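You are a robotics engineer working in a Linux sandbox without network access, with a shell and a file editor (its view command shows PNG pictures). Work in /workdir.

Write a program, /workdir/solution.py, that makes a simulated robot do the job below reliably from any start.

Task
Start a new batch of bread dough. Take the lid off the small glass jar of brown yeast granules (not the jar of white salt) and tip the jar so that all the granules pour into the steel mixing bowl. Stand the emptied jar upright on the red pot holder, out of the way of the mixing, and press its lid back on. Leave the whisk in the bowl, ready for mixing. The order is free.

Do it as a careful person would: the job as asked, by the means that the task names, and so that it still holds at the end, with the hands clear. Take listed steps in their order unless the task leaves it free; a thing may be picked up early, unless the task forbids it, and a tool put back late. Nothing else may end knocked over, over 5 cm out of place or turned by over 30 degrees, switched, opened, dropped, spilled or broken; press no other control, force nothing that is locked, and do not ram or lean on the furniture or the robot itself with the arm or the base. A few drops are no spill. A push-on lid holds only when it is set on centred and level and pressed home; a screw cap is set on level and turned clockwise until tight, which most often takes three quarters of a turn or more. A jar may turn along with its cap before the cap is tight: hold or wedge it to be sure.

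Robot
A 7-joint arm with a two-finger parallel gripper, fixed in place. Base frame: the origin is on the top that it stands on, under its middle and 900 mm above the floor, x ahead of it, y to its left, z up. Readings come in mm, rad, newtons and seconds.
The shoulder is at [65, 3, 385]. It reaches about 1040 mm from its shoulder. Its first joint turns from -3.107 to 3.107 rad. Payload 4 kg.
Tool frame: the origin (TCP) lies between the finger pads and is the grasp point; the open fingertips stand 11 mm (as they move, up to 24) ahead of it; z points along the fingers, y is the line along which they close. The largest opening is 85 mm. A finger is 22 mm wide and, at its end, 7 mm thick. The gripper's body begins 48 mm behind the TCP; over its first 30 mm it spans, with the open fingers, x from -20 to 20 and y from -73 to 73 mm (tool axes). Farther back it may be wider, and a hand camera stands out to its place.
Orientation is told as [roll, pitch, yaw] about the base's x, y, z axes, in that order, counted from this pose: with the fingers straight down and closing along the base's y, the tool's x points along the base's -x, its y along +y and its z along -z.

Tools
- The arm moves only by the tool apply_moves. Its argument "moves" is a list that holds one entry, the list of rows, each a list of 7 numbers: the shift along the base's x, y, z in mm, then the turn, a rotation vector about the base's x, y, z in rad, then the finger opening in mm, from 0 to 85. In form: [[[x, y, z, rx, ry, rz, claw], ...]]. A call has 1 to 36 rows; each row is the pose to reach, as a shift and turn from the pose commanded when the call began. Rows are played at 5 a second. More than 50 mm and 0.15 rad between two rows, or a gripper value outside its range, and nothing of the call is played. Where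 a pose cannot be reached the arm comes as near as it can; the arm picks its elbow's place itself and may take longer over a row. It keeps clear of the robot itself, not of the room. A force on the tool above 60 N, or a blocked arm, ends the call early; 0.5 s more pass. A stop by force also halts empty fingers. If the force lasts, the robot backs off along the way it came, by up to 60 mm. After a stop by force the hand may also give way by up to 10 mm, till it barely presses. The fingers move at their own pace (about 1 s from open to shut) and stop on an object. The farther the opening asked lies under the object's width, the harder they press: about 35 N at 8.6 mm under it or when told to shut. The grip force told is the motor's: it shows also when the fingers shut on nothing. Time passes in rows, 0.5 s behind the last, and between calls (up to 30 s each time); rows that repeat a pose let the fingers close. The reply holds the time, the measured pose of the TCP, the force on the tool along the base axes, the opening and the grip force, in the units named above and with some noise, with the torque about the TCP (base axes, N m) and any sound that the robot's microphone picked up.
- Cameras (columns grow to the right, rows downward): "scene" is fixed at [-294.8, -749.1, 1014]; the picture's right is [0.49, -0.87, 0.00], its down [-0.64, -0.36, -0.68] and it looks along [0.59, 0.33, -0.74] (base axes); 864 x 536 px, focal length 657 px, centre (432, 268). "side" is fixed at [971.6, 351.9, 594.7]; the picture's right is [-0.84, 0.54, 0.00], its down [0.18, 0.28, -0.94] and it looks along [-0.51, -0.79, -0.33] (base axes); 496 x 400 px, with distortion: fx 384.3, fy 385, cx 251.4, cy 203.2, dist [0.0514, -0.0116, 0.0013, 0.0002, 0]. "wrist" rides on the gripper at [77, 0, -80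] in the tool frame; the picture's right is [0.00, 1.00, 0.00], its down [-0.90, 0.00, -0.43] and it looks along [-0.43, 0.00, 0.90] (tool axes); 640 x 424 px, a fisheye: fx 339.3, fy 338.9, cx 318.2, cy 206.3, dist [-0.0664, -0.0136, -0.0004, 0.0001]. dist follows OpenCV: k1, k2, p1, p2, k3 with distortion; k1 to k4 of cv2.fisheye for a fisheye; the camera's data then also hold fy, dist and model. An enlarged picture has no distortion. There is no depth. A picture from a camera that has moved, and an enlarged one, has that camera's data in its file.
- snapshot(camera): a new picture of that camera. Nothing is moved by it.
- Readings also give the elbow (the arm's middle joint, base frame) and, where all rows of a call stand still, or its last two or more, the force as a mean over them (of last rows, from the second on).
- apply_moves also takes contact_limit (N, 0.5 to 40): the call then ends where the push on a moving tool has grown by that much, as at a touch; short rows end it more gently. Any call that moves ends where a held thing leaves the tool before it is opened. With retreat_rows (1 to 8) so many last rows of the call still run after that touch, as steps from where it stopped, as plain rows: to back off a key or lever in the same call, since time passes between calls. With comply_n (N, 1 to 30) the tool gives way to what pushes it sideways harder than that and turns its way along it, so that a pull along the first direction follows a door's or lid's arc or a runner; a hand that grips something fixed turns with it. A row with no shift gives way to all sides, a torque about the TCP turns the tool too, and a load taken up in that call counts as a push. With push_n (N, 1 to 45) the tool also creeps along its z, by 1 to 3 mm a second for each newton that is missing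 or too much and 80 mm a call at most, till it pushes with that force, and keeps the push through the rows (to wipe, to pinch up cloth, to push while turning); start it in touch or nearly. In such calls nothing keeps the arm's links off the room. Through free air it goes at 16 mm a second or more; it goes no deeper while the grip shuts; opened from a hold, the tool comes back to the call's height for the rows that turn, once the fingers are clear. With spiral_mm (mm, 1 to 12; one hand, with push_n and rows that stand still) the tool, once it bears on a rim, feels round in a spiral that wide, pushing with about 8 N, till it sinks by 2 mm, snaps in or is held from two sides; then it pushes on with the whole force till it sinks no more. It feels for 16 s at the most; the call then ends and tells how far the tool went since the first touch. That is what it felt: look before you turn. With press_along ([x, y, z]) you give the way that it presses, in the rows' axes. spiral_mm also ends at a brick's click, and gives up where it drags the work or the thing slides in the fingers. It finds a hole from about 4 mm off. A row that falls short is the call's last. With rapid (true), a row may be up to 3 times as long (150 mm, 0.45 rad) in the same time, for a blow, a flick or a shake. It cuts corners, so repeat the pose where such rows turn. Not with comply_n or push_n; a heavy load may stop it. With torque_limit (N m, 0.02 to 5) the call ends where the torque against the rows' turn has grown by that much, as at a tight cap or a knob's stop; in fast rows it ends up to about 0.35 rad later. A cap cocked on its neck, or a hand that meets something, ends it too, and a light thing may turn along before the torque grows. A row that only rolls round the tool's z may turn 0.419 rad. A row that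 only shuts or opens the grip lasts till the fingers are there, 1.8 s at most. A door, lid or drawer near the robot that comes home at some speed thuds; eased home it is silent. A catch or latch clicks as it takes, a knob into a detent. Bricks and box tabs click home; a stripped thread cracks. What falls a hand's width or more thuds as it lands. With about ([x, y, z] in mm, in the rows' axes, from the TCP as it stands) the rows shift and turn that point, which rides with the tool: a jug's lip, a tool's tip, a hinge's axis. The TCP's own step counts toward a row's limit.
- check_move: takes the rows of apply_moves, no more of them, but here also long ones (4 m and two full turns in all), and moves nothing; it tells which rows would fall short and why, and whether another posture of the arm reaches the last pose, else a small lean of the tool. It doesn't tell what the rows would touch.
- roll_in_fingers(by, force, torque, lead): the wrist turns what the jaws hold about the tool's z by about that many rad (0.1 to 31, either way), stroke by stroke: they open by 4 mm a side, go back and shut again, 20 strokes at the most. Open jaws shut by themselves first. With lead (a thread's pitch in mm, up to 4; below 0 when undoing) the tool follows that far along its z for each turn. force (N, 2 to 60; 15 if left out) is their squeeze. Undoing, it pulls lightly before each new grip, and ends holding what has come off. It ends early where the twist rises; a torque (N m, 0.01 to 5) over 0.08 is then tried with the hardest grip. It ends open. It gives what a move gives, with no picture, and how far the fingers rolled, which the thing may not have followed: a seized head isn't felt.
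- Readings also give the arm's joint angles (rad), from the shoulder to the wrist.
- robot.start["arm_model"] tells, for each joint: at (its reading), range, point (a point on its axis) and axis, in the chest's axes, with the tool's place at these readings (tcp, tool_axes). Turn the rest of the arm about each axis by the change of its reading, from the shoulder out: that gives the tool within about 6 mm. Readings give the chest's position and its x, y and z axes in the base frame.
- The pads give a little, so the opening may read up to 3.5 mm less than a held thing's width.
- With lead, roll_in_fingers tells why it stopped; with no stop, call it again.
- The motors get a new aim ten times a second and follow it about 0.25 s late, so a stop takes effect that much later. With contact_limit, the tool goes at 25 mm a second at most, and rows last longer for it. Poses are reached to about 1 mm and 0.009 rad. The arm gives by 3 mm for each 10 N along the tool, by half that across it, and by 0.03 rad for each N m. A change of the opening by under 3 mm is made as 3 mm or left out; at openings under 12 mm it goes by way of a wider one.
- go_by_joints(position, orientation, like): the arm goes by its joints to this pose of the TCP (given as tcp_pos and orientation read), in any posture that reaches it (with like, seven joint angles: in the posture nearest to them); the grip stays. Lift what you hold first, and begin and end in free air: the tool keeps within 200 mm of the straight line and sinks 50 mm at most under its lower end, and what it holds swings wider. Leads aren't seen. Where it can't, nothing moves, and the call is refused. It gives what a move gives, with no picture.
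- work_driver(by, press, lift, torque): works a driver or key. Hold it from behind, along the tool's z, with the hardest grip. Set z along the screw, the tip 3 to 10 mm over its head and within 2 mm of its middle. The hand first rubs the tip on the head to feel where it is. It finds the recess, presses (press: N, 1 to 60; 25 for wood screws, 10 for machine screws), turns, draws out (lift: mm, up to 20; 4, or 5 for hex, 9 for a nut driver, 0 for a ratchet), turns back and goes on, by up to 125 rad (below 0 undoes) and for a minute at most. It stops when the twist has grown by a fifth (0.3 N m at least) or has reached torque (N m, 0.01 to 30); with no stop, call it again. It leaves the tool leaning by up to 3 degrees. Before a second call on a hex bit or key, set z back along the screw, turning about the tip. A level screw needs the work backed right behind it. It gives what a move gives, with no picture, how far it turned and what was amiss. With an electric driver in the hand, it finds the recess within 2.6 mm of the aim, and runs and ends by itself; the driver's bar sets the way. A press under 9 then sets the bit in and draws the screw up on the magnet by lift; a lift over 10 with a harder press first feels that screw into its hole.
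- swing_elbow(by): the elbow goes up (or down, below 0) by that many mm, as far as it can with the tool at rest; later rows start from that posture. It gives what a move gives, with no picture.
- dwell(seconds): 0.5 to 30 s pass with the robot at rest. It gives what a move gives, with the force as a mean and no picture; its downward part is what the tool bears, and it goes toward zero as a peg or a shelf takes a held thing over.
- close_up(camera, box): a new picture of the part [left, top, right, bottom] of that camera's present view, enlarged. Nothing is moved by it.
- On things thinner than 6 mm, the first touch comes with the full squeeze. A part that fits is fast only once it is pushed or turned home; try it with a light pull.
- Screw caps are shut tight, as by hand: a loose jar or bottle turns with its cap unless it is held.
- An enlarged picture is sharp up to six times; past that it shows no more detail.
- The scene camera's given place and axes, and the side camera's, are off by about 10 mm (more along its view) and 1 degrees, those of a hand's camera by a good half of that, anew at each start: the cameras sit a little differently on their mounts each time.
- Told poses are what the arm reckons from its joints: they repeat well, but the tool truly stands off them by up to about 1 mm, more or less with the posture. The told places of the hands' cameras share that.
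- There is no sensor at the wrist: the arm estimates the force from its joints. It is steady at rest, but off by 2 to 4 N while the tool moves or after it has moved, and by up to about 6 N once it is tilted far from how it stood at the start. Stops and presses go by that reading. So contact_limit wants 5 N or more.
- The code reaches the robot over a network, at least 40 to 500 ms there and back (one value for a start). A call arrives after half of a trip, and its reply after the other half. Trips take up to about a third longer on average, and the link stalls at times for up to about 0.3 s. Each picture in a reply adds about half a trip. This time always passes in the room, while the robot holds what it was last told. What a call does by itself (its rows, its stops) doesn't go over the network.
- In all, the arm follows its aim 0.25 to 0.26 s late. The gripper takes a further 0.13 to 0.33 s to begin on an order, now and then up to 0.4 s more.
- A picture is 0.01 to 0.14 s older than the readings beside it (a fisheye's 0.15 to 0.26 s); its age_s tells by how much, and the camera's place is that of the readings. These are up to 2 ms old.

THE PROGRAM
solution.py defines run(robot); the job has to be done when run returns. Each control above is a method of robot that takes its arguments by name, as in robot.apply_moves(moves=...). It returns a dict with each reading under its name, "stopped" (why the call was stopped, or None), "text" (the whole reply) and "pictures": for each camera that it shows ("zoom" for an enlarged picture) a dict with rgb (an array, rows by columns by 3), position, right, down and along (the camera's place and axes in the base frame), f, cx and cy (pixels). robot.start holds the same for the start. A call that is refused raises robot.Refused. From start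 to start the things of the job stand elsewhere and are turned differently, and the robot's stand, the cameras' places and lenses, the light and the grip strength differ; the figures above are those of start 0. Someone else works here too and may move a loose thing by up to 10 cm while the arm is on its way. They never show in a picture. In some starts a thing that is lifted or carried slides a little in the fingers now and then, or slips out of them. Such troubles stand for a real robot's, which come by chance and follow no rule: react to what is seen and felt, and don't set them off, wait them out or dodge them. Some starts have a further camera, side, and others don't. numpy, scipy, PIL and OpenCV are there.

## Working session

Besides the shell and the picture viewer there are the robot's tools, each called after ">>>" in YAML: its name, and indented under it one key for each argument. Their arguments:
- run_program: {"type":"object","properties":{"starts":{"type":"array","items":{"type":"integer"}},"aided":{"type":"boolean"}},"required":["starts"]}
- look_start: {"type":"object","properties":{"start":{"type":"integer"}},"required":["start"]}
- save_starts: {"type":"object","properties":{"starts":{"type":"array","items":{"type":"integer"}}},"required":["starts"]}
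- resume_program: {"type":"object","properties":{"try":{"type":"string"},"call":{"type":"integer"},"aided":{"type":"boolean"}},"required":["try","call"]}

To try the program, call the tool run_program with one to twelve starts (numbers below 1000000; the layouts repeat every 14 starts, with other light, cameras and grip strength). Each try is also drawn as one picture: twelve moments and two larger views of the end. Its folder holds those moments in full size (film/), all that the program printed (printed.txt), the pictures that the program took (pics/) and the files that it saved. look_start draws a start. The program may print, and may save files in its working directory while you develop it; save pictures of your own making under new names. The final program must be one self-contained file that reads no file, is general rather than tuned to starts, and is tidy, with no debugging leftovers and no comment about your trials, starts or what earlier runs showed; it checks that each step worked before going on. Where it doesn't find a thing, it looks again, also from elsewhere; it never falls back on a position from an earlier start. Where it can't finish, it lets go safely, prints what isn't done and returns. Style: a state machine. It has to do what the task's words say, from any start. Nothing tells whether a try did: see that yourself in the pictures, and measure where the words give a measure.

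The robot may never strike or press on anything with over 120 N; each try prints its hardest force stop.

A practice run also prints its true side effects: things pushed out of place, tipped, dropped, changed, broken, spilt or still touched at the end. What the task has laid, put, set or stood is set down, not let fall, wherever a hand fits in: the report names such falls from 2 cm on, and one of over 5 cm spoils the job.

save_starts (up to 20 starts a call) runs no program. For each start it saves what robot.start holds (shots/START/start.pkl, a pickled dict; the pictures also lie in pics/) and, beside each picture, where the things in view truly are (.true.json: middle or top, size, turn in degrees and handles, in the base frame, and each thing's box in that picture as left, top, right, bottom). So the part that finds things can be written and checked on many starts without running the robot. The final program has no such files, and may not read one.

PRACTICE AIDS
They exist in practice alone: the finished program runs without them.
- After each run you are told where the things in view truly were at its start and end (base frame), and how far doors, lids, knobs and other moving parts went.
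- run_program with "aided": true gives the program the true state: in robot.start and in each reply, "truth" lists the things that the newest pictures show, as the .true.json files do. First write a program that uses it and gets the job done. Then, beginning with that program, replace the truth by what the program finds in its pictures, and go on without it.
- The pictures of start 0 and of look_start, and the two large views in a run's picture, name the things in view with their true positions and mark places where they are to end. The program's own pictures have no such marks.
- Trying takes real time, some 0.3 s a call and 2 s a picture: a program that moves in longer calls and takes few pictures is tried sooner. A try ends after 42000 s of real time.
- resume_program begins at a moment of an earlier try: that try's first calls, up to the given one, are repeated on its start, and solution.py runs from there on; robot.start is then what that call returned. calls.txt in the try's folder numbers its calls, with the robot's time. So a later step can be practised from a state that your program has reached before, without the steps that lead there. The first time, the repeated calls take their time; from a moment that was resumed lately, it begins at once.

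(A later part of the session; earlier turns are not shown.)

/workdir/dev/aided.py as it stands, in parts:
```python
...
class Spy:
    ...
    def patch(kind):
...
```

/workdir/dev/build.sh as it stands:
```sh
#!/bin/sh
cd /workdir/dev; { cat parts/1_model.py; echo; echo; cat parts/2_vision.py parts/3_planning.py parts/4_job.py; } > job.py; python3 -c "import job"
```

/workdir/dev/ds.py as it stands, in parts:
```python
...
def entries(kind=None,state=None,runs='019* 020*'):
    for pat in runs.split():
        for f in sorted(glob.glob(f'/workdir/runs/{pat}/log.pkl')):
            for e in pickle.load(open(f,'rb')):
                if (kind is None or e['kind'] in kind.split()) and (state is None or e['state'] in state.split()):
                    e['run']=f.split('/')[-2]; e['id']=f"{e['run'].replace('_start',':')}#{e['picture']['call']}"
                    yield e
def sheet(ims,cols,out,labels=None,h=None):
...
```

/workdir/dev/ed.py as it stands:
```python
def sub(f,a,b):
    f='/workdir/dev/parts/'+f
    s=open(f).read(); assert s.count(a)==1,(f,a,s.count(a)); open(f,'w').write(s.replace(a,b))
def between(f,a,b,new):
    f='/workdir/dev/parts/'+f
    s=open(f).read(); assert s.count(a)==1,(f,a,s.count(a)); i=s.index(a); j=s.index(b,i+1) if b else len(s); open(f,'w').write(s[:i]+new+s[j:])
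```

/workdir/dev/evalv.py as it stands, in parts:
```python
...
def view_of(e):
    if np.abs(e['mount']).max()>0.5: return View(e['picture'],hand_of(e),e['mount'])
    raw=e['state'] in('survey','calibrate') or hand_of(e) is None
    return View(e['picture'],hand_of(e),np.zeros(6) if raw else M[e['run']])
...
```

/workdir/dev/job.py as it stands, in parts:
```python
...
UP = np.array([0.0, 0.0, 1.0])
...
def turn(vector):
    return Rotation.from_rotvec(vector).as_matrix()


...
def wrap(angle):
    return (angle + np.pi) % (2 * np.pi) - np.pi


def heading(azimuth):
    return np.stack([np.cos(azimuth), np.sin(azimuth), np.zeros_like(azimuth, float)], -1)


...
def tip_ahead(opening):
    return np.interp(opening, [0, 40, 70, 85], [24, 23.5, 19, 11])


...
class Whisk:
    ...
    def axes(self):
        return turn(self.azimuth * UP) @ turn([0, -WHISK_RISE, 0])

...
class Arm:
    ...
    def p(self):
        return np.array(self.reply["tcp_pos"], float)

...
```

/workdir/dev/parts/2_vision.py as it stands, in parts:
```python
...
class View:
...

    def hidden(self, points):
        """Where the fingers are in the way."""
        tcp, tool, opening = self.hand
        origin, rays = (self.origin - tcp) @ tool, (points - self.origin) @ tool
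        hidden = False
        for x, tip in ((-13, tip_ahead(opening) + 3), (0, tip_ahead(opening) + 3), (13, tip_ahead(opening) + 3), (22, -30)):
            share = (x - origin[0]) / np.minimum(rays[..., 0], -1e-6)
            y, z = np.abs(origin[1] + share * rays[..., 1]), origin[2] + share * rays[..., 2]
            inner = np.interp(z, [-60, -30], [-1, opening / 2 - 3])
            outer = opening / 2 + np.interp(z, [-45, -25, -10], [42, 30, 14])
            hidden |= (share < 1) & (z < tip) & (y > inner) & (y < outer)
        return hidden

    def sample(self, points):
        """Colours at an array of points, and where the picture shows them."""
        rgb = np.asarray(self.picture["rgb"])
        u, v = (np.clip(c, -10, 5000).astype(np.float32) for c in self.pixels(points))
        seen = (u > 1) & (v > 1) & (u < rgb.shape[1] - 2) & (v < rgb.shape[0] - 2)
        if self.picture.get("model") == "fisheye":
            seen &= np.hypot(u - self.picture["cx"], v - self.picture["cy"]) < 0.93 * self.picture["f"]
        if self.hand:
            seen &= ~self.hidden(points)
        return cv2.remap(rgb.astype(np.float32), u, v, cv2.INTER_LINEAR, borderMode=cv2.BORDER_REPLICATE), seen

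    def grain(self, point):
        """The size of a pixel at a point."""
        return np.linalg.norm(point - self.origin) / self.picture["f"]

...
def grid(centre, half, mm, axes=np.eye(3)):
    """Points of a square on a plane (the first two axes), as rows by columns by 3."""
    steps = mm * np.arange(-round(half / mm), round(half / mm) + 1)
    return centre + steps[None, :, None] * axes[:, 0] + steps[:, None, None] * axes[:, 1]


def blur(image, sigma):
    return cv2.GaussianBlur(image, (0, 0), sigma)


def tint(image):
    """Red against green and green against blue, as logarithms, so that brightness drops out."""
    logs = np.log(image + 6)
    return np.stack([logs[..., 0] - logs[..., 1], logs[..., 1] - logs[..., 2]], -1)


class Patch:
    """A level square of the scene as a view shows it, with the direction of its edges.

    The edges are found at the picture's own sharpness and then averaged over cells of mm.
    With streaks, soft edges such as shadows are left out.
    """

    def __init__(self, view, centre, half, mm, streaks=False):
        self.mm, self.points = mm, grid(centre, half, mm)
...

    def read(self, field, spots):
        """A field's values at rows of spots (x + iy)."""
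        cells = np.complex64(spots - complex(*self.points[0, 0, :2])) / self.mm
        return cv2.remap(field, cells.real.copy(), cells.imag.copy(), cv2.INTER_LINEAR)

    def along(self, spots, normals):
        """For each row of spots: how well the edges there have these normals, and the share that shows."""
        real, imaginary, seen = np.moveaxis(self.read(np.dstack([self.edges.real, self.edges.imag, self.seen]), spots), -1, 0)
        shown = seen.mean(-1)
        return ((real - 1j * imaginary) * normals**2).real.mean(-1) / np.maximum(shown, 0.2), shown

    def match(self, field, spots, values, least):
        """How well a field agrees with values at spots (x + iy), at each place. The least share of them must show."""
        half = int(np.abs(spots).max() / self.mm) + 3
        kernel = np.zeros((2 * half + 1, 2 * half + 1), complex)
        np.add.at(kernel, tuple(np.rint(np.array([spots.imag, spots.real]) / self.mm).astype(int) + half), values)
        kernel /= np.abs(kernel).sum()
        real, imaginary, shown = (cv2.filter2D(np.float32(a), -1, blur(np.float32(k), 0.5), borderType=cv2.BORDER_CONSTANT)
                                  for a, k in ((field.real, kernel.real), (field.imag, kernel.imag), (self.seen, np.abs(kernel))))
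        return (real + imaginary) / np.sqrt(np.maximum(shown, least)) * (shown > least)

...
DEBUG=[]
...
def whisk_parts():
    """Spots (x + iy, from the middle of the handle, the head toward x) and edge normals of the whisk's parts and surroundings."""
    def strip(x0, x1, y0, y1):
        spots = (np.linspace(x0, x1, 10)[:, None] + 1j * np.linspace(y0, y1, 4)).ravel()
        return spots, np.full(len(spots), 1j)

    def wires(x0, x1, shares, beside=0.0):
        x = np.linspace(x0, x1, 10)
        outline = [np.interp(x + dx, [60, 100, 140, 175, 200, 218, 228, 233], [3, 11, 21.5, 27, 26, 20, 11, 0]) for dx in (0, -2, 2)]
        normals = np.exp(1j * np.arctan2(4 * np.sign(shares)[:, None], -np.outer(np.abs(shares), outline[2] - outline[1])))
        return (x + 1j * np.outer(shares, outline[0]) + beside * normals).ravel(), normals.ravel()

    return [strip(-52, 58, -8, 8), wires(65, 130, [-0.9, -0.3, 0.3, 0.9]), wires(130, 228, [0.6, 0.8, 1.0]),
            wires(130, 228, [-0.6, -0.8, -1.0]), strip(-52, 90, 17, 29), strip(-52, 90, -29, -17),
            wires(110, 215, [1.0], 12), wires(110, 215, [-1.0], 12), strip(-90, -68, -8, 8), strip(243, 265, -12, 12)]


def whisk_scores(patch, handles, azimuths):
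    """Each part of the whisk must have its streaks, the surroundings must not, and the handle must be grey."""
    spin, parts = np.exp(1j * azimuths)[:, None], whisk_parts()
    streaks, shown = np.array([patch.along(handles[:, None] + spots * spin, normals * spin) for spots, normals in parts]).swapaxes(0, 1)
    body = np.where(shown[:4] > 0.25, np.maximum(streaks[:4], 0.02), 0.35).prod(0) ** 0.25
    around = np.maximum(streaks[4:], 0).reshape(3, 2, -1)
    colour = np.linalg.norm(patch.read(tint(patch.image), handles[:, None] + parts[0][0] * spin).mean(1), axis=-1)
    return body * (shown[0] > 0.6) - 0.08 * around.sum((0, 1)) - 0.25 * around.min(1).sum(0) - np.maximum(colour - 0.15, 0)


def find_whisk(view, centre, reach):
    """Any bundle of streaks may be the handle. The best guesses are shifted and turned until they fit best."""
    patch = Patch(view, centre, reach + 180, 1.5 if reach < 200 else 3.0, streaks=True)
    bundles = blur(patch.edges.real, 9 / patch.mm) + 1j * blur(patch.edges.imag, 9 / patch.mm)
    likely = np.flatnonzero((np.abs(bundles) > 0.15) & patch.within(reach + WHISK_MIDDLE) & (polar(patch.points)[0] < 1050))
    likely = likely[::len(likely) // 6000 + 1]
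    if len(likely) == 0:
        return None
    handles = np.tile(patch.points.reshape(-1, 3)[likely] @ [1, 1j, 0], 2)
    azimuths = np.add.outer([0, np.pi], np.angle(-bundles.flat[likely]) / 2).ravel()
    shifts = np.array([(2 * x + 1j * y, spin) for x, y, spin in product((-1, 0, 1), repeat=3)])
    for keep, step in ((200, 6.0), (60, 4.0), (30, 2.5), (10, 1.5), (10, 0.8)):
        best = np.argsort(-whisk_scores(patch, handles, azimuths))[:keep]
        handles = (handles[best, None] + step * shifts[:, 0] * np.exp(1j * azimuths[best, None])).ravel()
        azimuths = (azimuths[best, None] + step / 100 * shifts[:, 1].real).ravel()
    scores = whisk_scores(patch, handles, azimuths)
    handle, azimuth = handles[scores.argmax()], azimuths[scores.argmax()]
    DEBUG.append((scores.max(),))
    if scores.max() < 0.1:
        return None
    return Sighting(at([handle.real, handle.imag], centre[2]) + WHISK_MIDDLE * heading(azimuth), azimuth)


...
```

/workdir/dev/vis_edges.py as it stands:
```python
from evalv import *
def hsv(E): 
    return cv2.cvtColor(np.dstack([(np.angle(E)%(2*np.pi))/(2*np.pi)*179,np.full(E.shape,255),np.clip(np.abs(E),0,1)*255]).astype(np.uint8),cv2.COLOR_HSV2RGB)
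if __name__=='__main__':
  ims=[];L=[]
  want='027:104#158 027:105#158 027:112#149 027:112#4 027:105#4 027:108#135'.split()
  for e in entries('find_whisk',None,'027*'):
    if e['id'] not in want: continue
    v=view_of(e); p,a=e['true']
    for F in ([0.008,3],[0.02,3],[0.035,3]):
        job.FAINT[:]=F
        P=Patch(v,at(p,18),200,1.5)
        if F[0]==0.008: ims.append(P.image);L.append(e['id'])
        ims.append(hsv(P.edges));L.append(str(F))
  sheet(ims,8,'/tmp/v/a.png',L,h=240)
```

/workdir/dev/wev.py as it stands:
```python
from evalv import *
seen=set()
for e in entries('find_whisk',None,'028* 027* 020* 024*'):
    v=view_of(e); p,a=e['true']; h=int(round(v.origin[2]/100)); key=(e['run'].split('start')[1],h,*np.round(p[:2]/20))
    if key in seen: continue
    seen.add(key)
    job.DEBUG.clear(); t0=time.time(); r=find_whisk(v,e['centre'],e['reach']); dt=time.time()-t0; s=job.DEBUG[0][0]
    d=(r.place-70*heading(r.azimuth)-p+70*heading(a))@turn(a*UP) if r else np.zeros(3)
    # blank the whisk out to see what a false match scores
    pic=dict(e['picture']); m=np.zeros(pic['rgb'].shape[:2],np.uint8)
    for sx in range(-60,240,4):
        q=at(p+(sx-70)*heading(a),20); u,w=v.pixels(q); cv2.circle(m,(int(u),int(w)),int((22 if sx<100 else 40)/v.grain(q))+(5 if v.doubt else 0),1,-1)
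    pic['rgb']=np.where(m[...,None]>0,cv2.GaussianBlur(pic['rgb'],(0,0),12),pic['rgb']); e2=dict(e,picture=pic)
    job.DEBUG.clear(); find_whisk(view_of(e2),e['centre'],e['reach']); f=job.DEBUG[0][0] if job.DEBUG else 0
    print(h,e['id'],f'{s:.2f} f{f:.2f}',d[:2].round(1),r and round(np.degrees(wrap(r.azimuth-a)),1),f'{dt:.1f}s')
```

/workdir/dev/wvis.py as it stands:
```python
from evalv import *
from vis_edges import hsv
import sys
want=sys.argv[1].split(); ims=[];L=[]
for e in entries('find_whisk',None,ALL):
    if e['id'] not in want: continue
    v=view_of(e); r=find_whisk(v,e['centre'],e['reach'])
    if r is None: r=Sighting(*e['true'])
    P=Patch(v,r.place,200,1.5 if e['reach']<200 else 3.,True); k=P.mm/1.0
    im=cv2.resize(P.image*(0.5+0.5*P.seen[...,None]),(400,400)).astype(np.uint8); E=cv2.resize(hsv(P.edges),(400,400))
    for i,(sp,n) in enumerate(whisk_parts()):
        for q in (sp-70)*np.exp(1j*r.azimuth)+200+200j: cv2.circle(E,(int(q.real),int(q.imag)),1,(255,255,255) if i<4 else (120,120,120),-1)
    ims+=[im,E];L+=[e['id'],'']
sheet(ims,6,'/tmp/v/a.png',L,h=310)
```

View /tmp/v/a.png

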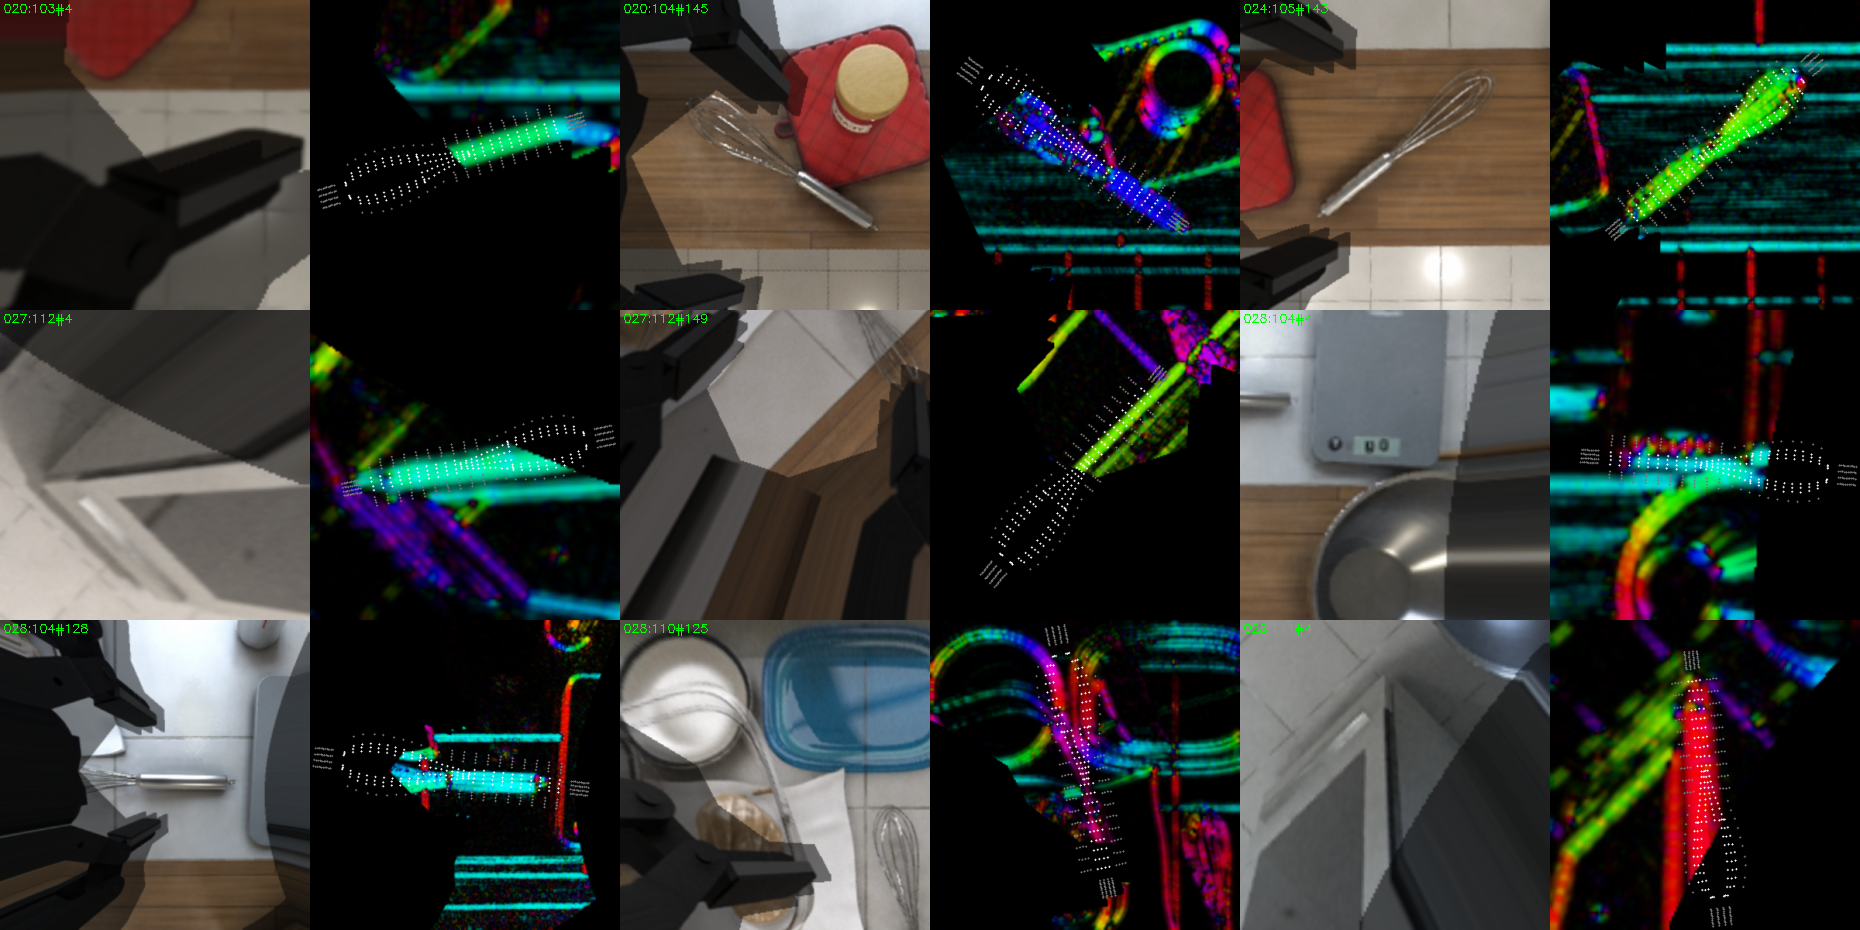

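```bash
cd /workdir/dev && cat > /tmp/e1.py <<'EOF'
from ed import *
between('2_vision.py','    def along(self','    def match(self','''    def along(self, spots, normals):
        """For each row of spots: how well the edges there have these normals, their strength, and the share that shows."""
        real, imaginary, seen = np.moveaxis(self.read(np.dstack([self.edges.real, self.edges.imag, self.seen]), spots), -1, 0)
        return ((real - 1j * imaginary) * normals**2).real.mean(-1), np.hypot(real, imaginary).mean(-1), seen.mean(-1)

''')
between('2_vision.py','def whisk_scores','def find_whisk','''def whisk_scores(patch, handles, azimuths):
    """Each part of the whisk must have its streaks, the surroundings must not, and the handle must be grey."""
    spin, parts = np.exp(1j * azimuths)[:, None], whisk_parts()
    streaks, strength, shown = np.swapaxes([patch.along(handles[:, None] + spots * spin, normals * spin) for spots, normals in parts], 0, 1)
    weakest = (streaks[:5] + 0.4 * (1 - shown[:5]))[:4].min(0)
    colour = np.linalg.norm(patch.read(tint(patch.image), handles[:, None] + parts[0][0] * spin).mean(1), axis=-1)
    return (W[:5] @ streaks[:5] - W[5:11] @ (streaks + strength)[5:] / 2 + W[11] * weakest
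            - 3 * np.maximum(colour - 0.15, 0))


W=np.array([1,.6,.5,.5,.25,.5,.5,.4,.4,.3,.3,0.8])
''')
between('2_vision.py','    return [strip(-52','def whisk_scores','''    return [strip(-52, 58, -8, 8), wires(65, 130, [-0.8, -0.3, 0.3, 0.8]), wires(130, 215, [0.5, 0.75, 0.95]),
            wires(130, 215, [-0.5, -0.75, -0.95]), wires(215, 232, [-0.95, 0.95], -2),
            strip(-52, 90, 17, 29), strip(-52, 90, -29, -17), wires(110, 215, [1.0], 11), wires(110, 215, [-1.0], 11),
            strip(-90, -66, -8, 8), strip(243, 265, -12, 12)]


''')
between('2_vision.py','    def hidden(self','    def sample','''    def hidden(self, points):
        """Where the hand is in the way."""
        tcp, tool, opening = self.hand
        origin, rays = (self.origin - tcp) @ tool, (points - self.origin) @ tool
        hidden, margin = False, 3 + self.doubt / 4
        for x, tip in [(x, tip_ahead(opening) + margin) for x in (-13, -4, 4, 13)] + [(22, -30)]:
            share = (x - origin[0]) / np.minimum(rays[..., 0], -1e-6)
            y, z = np.abs(origin[1] + share * rays[..., 1]), origin[2] + share * rays[..., 2]
            inner = np.interp(z, [-46, -42, -30], [-1, opening / 2 - 12 - margin, opening / 2 - margin])
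            outer = opening / 2 + margin + np.interp(z, [-45, -25, -10], [39, 27, 11])
            hidden |= (share < 1) & (z < tip) & (y > inner) & (y < outer)
        return hidden

''')
EOF
PYTHONPATH=. python3 /tmp/e1.py; sh build.sh; python3 wev.py | sort
cat > maskvis.py <<'EOF'
from evalv import *
ims=[];L=[]
for k,s,r in (('find_whisk','survey','020_start103 020_start108 020_start107 020_start110'),('find_whisk','pick_whisk','028_start104 027_start108'),('find_bowl','pour','028_start104'),('find_bowl','place_whisk','028_start104'),('find_open_jar','set_lid','028_start104')):
  for rr in r.split():
    e=next(entries(k,s,rr)); v=view_of(e); P=v.picture
    u,w=np.meshgrid(np.arange(640.),np.arange(424.)); 
    K=np.array([[P['f'],0,P['cx']],[0,P['fy'],P['cy']],[0,0,1]]); x=(u-P['cx'])/P['f']; y=(w-P['cy'])/P['fy']; rd=np.hypot(x,y)+1e-9
    th=np.linspace(0,1.4,500); t=np.interp(rd,th*np.polyval([*P['dist'][::-1],1],th**2),th)
    d=np.dstack([np.sin(t)*x/rd,np.sin(t)*y/rd,np.cos(t)])@v.axes.T
    h=v.hidden(v.origin+400*d); im=np.clip(P['rgb']*1.3,0,255); im[h]=im[h]*0.7+[60,0,60]
    ims.append(im); L.append(e['id'])
sheet(ims,3,'/tmp/v/a.png',L,h=400)
EOF
python3 maskvis.py
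```

```text
1 024:105#148 2.15 f1.01 [12.9 -3.7] 1.2 0.3s
1 024:98#194 1.73 f1.10 [-5.7 -1.4] 0.7 0.3s
1 027:104#165 1.86 f1.25 [-3.2  1.7] 0.9 0.3s
1 027:112#185 1.36 f0.90 [-16.7  -3.5] 0.8 0.3s
1 028:104#159 1.65 f0.81 [-4.5 -0.1] 0.2 0.3s
1 028:105#163 2.13 f1.05 [ 9.  -4.6] 2.0 0.3s
1 028:110#130 2.14 f0.97 [6.6 1. ] -1.3 0.3s
2 024:102#164 1.33 f0.73 [-4.9 -0.1] 1.2 0.3s
2 024:109#165 1.09 f0.82 [-18.5  -1.7] 2.2 0.3s
2 024:98#165 1.26 f1.29 [-35.8  95.8] 166.4 0.3s
2 027:107#132 1.16 f0.85 [-5.3 -1.1] 0.3 0.3s
2 027:108#140 1.20 f0.73 [-4.  -0.9] 0.3 0.3s
2 027:112#154 1.09 f1.12 [-46.   96.7] 165.6 0.3s
2 028:100#130 1.52 f0.90 [-8.  -0.1] 0.4 0.3s
2 028:104#128 1.40 f0.91 [-6.9 -1.7] 1.8 0.3s
2 028:105#132 1.45 f0.87 [-9.5  1.4] -0.1 0.3s
2 028:111#149 1.03 f1.09 [ -43.5 -105.7] -85.8 0.3s
2 028:99#134 1.28 f0.79 [-2.5 -2.7] 0.8 0.3s
3 020:98#68 1.60 f1.17 [-8.5  0.5] 1.6 0.3s
3 020:98#91 2.08 f1.07 [-3.5  1.4] 1.6 0.3s
3 024:102#159 2.17 f1.01 [4.4 0.9] 0.7 0.3s
3 024:98#189 2.04 f0.82 [-3.3  1.2] 1.3 0.3s
3 028:100#125 2.24 f1.25 [-1.  0.] -0.1 0.3s
4 020:100#110 2.21 f1.24 [ 1. -0.] 0.6 0.3s
4 020:101#108 1.97 f0.76 [-1.1  0.9] -0.6 0.3s
4 020:103#109 1.87 f1.07 [1.5 1.8] -1.0 0.3s
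4 020:104#130 1.67 f0.86 [2.  1.3] 1.4 0.2s
4 020:104#145 1.66 f0.82 [-7.4 -0. ] 2.9 0.2s
4 020:105#130 2.29 f1.22 [-5.   4.3] -0.5 0.2s
4 020:106#108 2.22 f1.50 [6.1 0.2] 1.1 0.2s
4 020:108#132 1.84 f1.16 [-7.2  2. ] 0.6 0.2s
4 020:110#127 1.89 f1.32 [-8.   2.7] 2.9 0.2s
4 020:110#148 2.24 f0.83 [-7.4  4.3] 2.9 0.2s
4 024:105#143 2.21 f1.28 [-4.1  3.2] 0.0 0.2s
4 024:109#160 2.18 f1.11 [ 6.7 -2. ] 1.2 0.3s
4 027:104#158 1.36 f0.86 [11.8 -2.2] 3.1 0.2s
4 027:107#127 2.05 f1.25 [ 1.9 -2. ] 0.5 0.2s
4 027:108#135 2.08 f1.29 [-1.1 -0. ] 1.3 0.2s
4 027:112#149 1.33 f1.41 [-38.7  95.6] 164.6 0.2s
4 027:112#178 2.43 f1.17 [-5.7 -1.7] 1.0 0.2s
4 028:104#123 2.11 f1.30 [ 0.5 -1.5] 1.9 0.2s
4 028:104#152 1.82 f0.92 [11.3  0.9] 1.7 0.2s
4 028:105#127 2.04 f1.52 [4.5 2.3] 0.2 0.2s
4 028:105#156 2.16 f1.01 [-3.1  1. ] 0.9 0.2s
4 028:110#125 1.91 f1.39 [-5.9  3.5] 1.3 0.2s
4 028:111#144 2.13 f0.95 [-5.2 -1.3] 2.1 0.3s
4 028:99#129 2.20 f1.34 [-0.9 -1.8] 1.4 0.2s
6 020:101#4 1.64 f1.65 [-305.9 -522.3] -132.6 0.5s
6 020:103#4 1.40 f1.44 [99.2 98.1] 80.9 0.5s
6 020:106#4 1.89 f1.89 [-350.  -552.5] -138.6 0.6s
6 020:98#4 1.88 f1.84 [-24.8   2. ] 1.0 0.5s
6 024:102#4 1.74 f1.41 [-7.5  9.3] 2.6 0.5s
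6 024:109#4 1.86 f1.86 [-310.3 -535.6] -132.1 0.5s
6 027:107#4 1.43 f1.43 [-311.8 -141.6] 11.7 0.5s
6 027:108#4 1.83 f1.46 [-25.6 -19.7] 1.7 0.5s
6 027:112#4 1.65 f1.66 [ 535.  -393.2] -54.8 0.5s
6 028:100#4 1.66 f1.67 [ 376.  -124.9] -176.4 0.6s
6 028:104#4 2.06 f1.34 [-16.    1.1] 2.2 0.6s
6 028:105#4 1.78 f1.53 [-9.7 -3.3] 1.5 0.5s
6 028:110#4 1.90 f1.73 [-18.1  -8.3] 1.2 0.5s
6 028:111#4 1.73 f1.74 [ 793.3 -421.9] -50.6 0.5s
6 028:99#4 1.52 f1.30 [-10.7  -5.9] 5.0 0.5s
```

View /tmp/v/a.png

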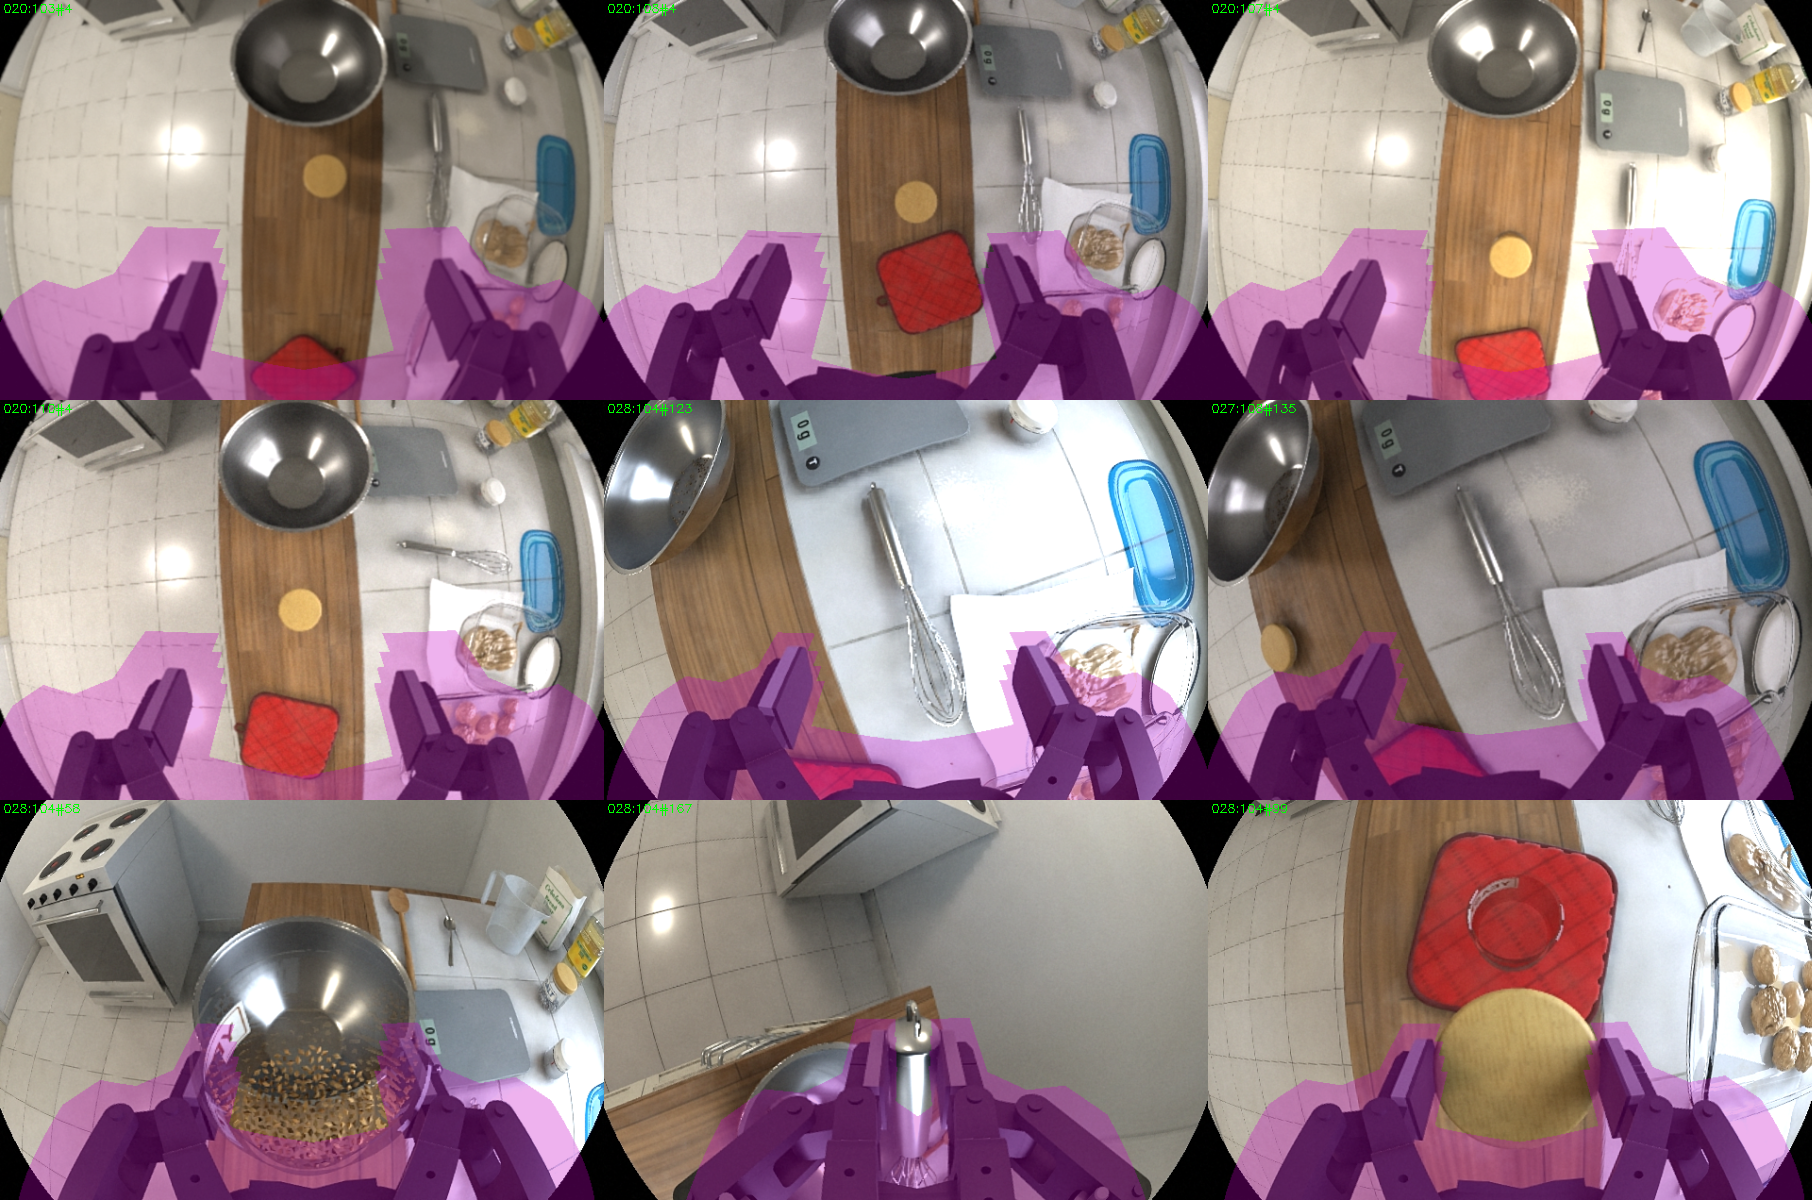

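```bash
cd /workdir/dev && python3 - <<'EOF'
from ed import *
sub('2_vision.py','[-46, -42, -30], [-1, opening / 2 - 12 - margin, opening / 2 - margin]','[-52, -48, -30], [-1, opening / 2 - 15 - margin, opening / 2 - margin]')
EOF
sh build.sh; cat > wev.py <<'EOF'
from evalv import *
from vis_edges import hsv
import sys
seen=set(); real=job.whisk_scores; F=[]
for e in entries('find_whisk',None,sys.argv[1] if len(sys.argv)>1 else '028* 027* 020* 024*'):
    v=view_of(e); p,a=e['true']; h=int(round(v.origin[2]/100)); key=(e['run'].split('start')[1],h,*np.round(p[:2]/20))
    if key in seen: continue
    seen.add(key); H=(p-70*heading(a))@[1,1j,0]
    def masked(inside):
        def f(patch,hs,az):
            d=(hs-H)*np.exp(-1j*a); near=(abs(d.imag)<25)&(abs(d.real)<(45 if inside else 300))&((abs(wrap(az-a))<0.2) if inside else (abs(np.sin(az-a))<0.4))
            return real(patch,hs,az)-9*(near!=inside)
        return f
    out=[]
    for inside in (True,False):
        job.whisk_scores=masked(inside); job.DEBUG.clear(); r=find_whisk(v,e['centre'],e['reach']); out.append((job.DEBUG[0][0],r))
    (s,r),(f,rf)=out
    d=(r.place-70*heading(r.azimuth)-p+70*heading(a))@turn(a*UP) if r else np.zeros(3)
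    print(h,e['id'],f'{s:.2f} f{f:.2f}',d[:2].round(1),r and round(np.degrees(wrap(r.azimuth-a)),1),'<<<' if s<f+0.15 else '')
    if rf: F.append((f-0.3*(h==6),e,v,rf))
ims=[];L=[]
for f,e,v,r in sorted(F,key=lambda x:-x[0])[:36]:
    im,sn=v.sample(grid(r.place,190,1.25,turn(r.azimuth*UP))[152-50:152+50]); im[~sn]*=[1,.6,1]; ims.append(im); L.append(f"{e['id']} {f:.2f}")
sheet(ims,6,'/tmp/v/a.png',L)
EOF
python3 wev.py | sort | column -c 200
```

```text
bash: column: command not found
```

View /tmp/v/a.png

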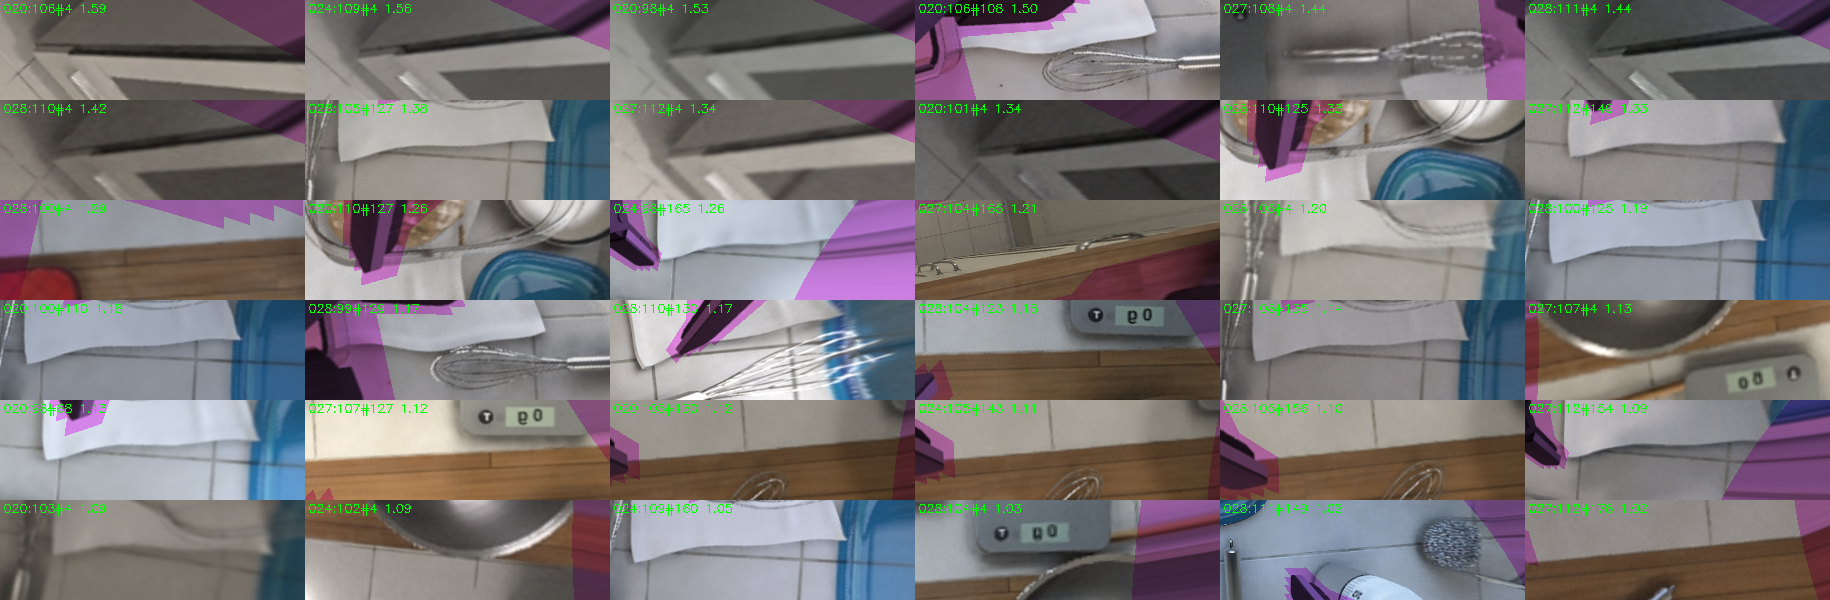

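```bash
cd /workdir/dev && cat > /tmp/e1.py <<'EOF'
from ed import *
between('2_vision.py','class Patch:','    def read(','''def slopes(image):
    """The gradient of the logarithm as x + iy. Its square is the same for dark-to-light and light-to-dark."""
    logs = blur(np.log(image + 10), 0.8)
    return cv2.Sobel(logs, -1, 1, 0, scale=0.125) + 1j * cv2.Sobel(logs, -1, 0, 1, scale=0.125)


def all_edges(image, seen):
    """Squared normals of a picture's edges. A clear edge has length 1, whatever its contrast."""
    slope = slopes(image)
    energy = (np.abs(slope)**2).sum(-1)
    return (slope**2).sum(-1) / (energy + 0.008**2 + 3 * np.median(energy[seen]))


def streaks(image, seen):
    """The same for thin lines alone: where the brightness goes up and down, not just up."""
    slope = slopes(image.mean(-1))
    energy = (blur(np.abs(slope), Q[0]) - np.abs(blur(slope, Q[0])))**2
    direction = blur(slope**2, Q[1]) / (blur(np.abs(slope)**2, Q[1]) + 1e-9)
    return direction * energy / (energy + Q[2]**2 + Q[3] * np.median(energy[seen]))


Q=[2.0,1.2,0.002,4]
class Patch:
    """A level square of the scene as a view shows it. Edges are found at full sharpness and averaged over cells of mm."""

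    def __init__(self, view, centre, half, mm, find_edges=all_edges):
        self.mm, self.points = mm, grid(centre, half, mm)
        size, pool = len(self.points), max(1, round(mm / max(view.grain(centre), 0.7)))
        steps = mm * ((np.arange(size * pool) + 0.5) / pool - size / 2)
        image, seen = view.sample(centre + np.stack(np.broadcast_arrays(steps, steps[:, None], 0.0), -1))
        seen = cv2.erode(np.float32(seen), np.ones((5, 5)))
        edges = seen * (find_edges(image, seen > 0) if seen.any() else 0j)
        self.image, self.seen, real, imaginary = (cv2.resize(np.float32(a), (size, size), interpolation=cv2.INTER_AREA)
                                                  for a in (image, seen, edges.real, edges.imag))
        self.edges = real + 1j * imaginary

''')
sub('2_vision.py','''    return cv2.GaussianBlur(image, (0, 0), sigma)
''','''    if np.iscomplexobj(image):
        return blur(image.real, sigma) + 1j * blur(image.imag, sigma)
    return cv2.GaussianBlur(image, (0, 0), sigma)
''')
sub('2_vision.py','streaks=True)','streaks)')
sub('2_vision.py','blur(patch.edges.real, 9 / patch.mm) + 1j * blur(patch.edges.imag, 9 / patch.mm)','blur(patch.edges, 9 / patch.mm)')
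sub('2_vision.py','np.abs(bundles) > 0.15','np.abs(bundles) > 0.1')
s=open('parts/2_vision.py').read().replace('streaks, strength, shown','fit, strength, shown').replace('(streaks[:5] + 0.4','(fit[:5] + 0.4').replace('W[:5] @ streaks[:5] - W[5:11] @ (streaks + strength)','W[:5] @ fit[:5] - W[5:11] @ (fit + strength)')
open('parts/2_vision.py','w').write(s)
EOF
PYTHONPATH=. python3 /tmp/e1.py; sh build.sh; sed -i 's/else 3.,True)/else 3.,streaks)/' wvis.py; python3 wev.py | sort | paste - - ; cp /tmp/v/a.png /tmp/v/b.png;  python3 wvis.py '028:110#125 027:112#149 028:104#4 027:112#4 028:111#4 020:103#4 020:104#145 024:105#143 028:104#128'
```

```text
1 024:105#148 1.88 f0.81 [13.8 -0.5] 2.1 	1 024:98#194 1.80 f0.87 [18.  -2.9] 1.1 
1 027:104#165 1.47 f1.14 [23.3  1.8] 0.3 	1 027:112#185 1.58 f0.64 [-5.6  0.9] -0.8 
1 028:104#159 1.78 f0.84 [9.7 2.6] -0.4 	1 028:105#163 1.87 f0.78 [17.6  2.1] 0.3 
1 028:110#130 1.80 f0.94 [34.   1.7] 0.0 	2 024:102#164 1.32 f0.54 [-3.5 -2.4] 3.0 
2 024:109#165 1.20 f0.66 [-17.2  -4.9] 1.6 	2 024:98#165 1.10 f1.08 [ 2.1 -0. ] 2.8 <<<
2 027:107#132 1.22 f0.56 [-31.   -4.9] 1.4 	2 027:108#140 1.29 f0.60 [ 3.  -2.2] 0.5 
2 027:112#154 0.93 f0.92 [2.8 1. ] -0.8 <<<	2 028:100#130 1.72 f0.84 [-8.1 -0.5] 0.6 
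2 028:104#128 1.47 f0.84 [-5.2 -3.9] 1.6 	2 028:105#132 1.58 f0.80 [-4.5 -1.3] 0.6 
2 028:111#149 1.01 f0.89 [-4.5  5.2] -0.4 <<<	2 028:99#134 1.34 f0.72 [-2.5 -4.5] 0.7 
3 020:98#68 1.43 f0.93 [10.9 -1.8] 2.0 	3 020:98#91 1.94 f0.60 [-10.1  -3.8] 2.6 
3 024:102#159 2.33 f1.08 [ 6.4 -1.7] 1.3 	3 024:98#189 1.91 f0.67 [-11.2  -3.1] 3.0 
3 028:100#125 2.48 f1.04 [-2.4 -1.9] 0.5 	4 020:100#110 2.44 f1.02 [ 0.9 -2.2] 0.6 
4 020:101#108 2.14 f0.77 [ 0.  -0.9] 0.0 	4 020:103#109 2.07 f0.89 [0.7 3.5] -0.6 
4 020:104#130 1.47 f0.72 [-6.3  1.6] 1.4 	4 020:104#145 1.81 f0.71 [-10.   -3.8] 4.2 
4 020:105#130 2.08 f0.77 [-4.5  4.9] -2.0 	4 020:106#108 2.53 f1.43 [-0.   3.3] -0.3 
4 020:108#132 1.79 f0.65 [-18.6  -3.6] 0.9 	4 020:110#127 1.95 f1.34 [0.8 2.2] 2.7 
4 020:110#148 2.24 f0.75 [-6.9  4.7] 2.9 	4 024:105#143 2.10 f0.77 [6.8 5.5] -2.1 
4 024:109#160 2.35 f1.00 [ 6.  -0.8] 0.2 	4 027:104#158 1.42 f0.78 [ 3.4 -4.5] 2.7 
4 027:107#127 2.32 f0.98 [ 1.7 -3.6] 1.2 	4 027:108#135 2.37 f1.23 [-0.5 -0.8] 1.2 
4 027:112#149 1.22 f1.23 [11.6  5.1] -0.0 <<<	4 027:112#178 2.44 f0.51 [-7.3 -2.2] 0.7 
4 028:104#123 2.42 f1.14 [ 0.3 -1.4] 1.5 	4 028:104#152 1.80 f0.91 [2.1 3.7] 0.2 
4 028:105#127 2.44 f1.39 [4.  1.3] 0.4 	4 028:105#156 2.04 f0.78 [4.1 2.2] -0.4 
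4 028:110#125 1.99 f1.33 [-0.   2.3] 0.9 	4 028:111#144 2.28 f1.00 [-8.9  0.5] -0.0 
4 028:99#129 2.45 f1.22 [ 0.1 -2.2] 1.0 	6 020:101#4 1.54 f1.03 [-20.1  -2.7] 0.1 
6 020:103#4 1.33 f1.17 [ 9.3 12.1] -0.2 	6 020:106#4 1.14 f1.51 [-1.4 -3.3] -1.0 <<<
6 020:98#4 1.57 f1.20 [-3.1  3.7] 0.3 	6 024:102#4 1.81 f1.17 [-14.7   9.7] 2.2 
6 024:109#4 1.54 f1.27 [-25.1   3.3] 2.1 	6 027:107#4 1.06 f1.33 [-4.  -9.2] 2.0 <<<
6 027:108#4 1.93 f1.85 [-26.6 -21. ] 2.3 <<<	6 027:112#4 1.36 f1.11 [-6.7 14.7] -0.2 
6 028:100#4 1.73 f1.52 [ -8.7 -11.3] 0.0 	6 028:104#4 2.21 f1.13 [-22.1  -2.2] 3.3 
6 028:105#4 1.86 f1.32 [-9.7 -2.8] 1.4 	6 028:110#4 1.62 f1.24 [-16.9  -9.7] 1.6 
6 028:111#4 1.61 f1.44 [ 9.7 -8.9] 1.9 	6 028:99#4 1.68 f1.08 [-1.9 -6.1] 1.5 
```

View /tmp/v/a.png

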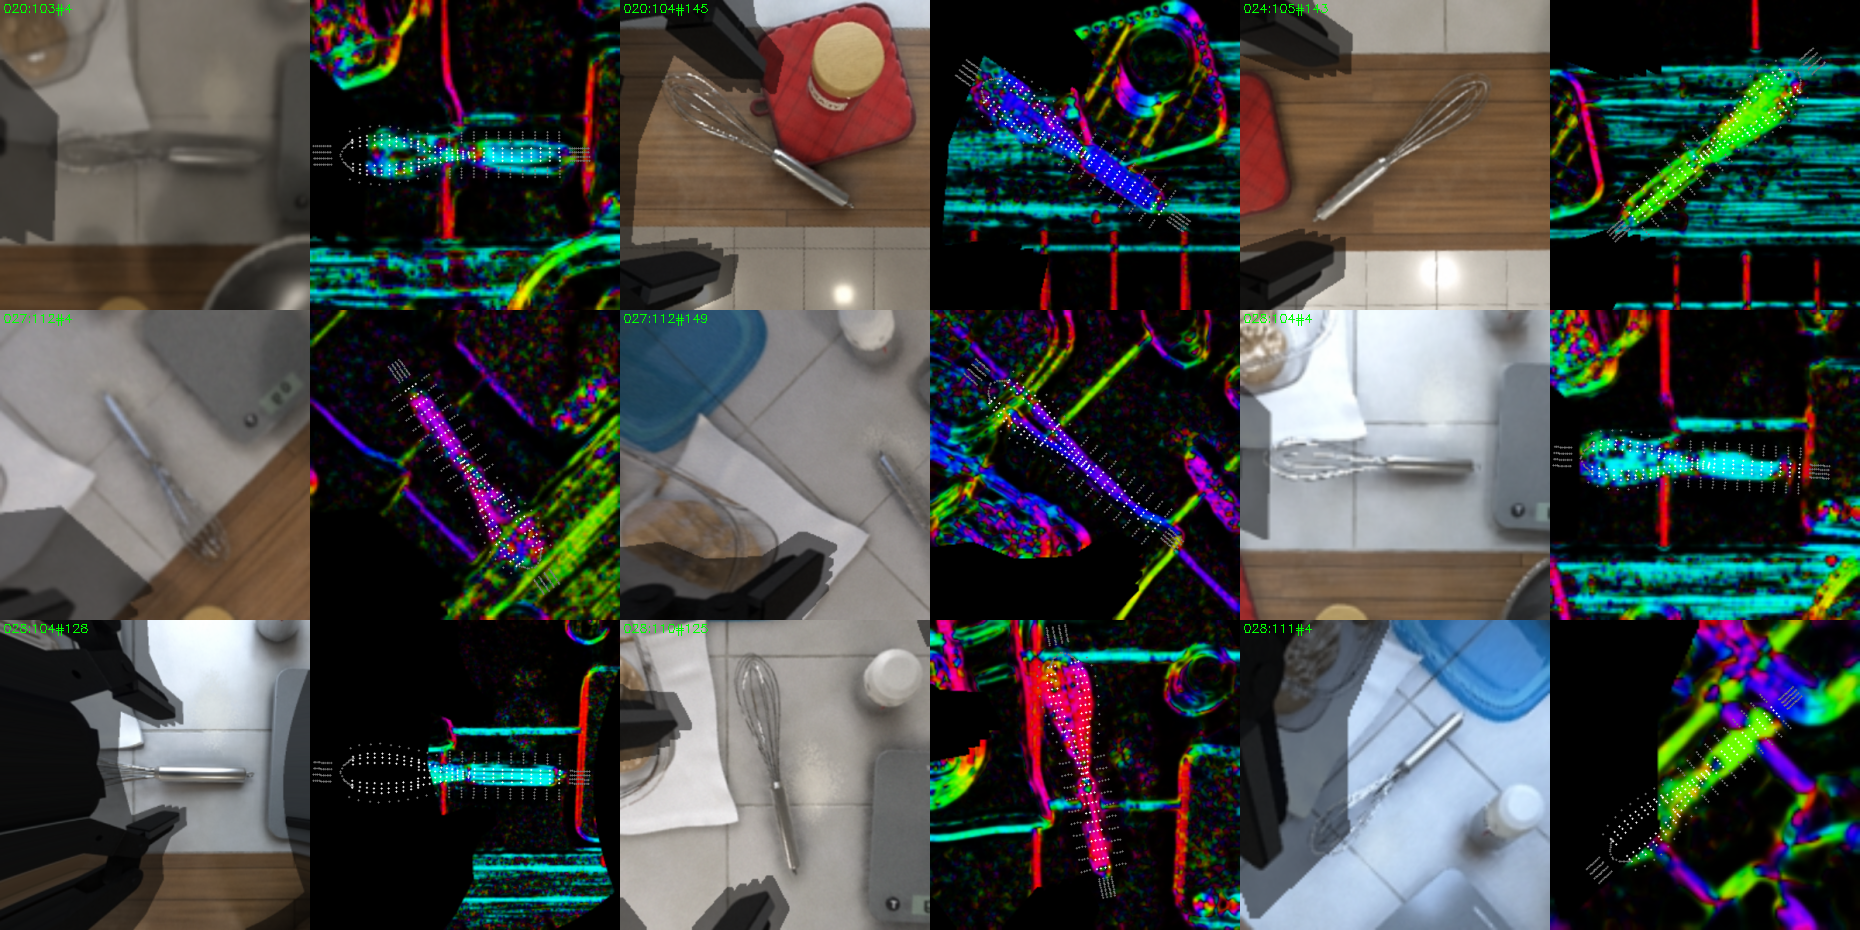

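```bash
cd /workdir/dev && python3 -c "
from evalv import *
ims=[];L=[]
for st,n in (('grip_jar',18),('check_jar',9),('set_lid',18)):
  for e in list(entries('find_open_jar',st,'027* 028*'))[:n]:
    v=view_of(e); p,a=e['true']
    im,seen=v.sample(grid(p,52,0.5)); im[~seen]*=[1,0.6,1]
    ims.append(im);L.append(e['id']+' %d'%(v.origin[2]-p[2]))
sheet(ims,9,'/tmp/v/a.png',L)
"
```

```text
(no output)
```

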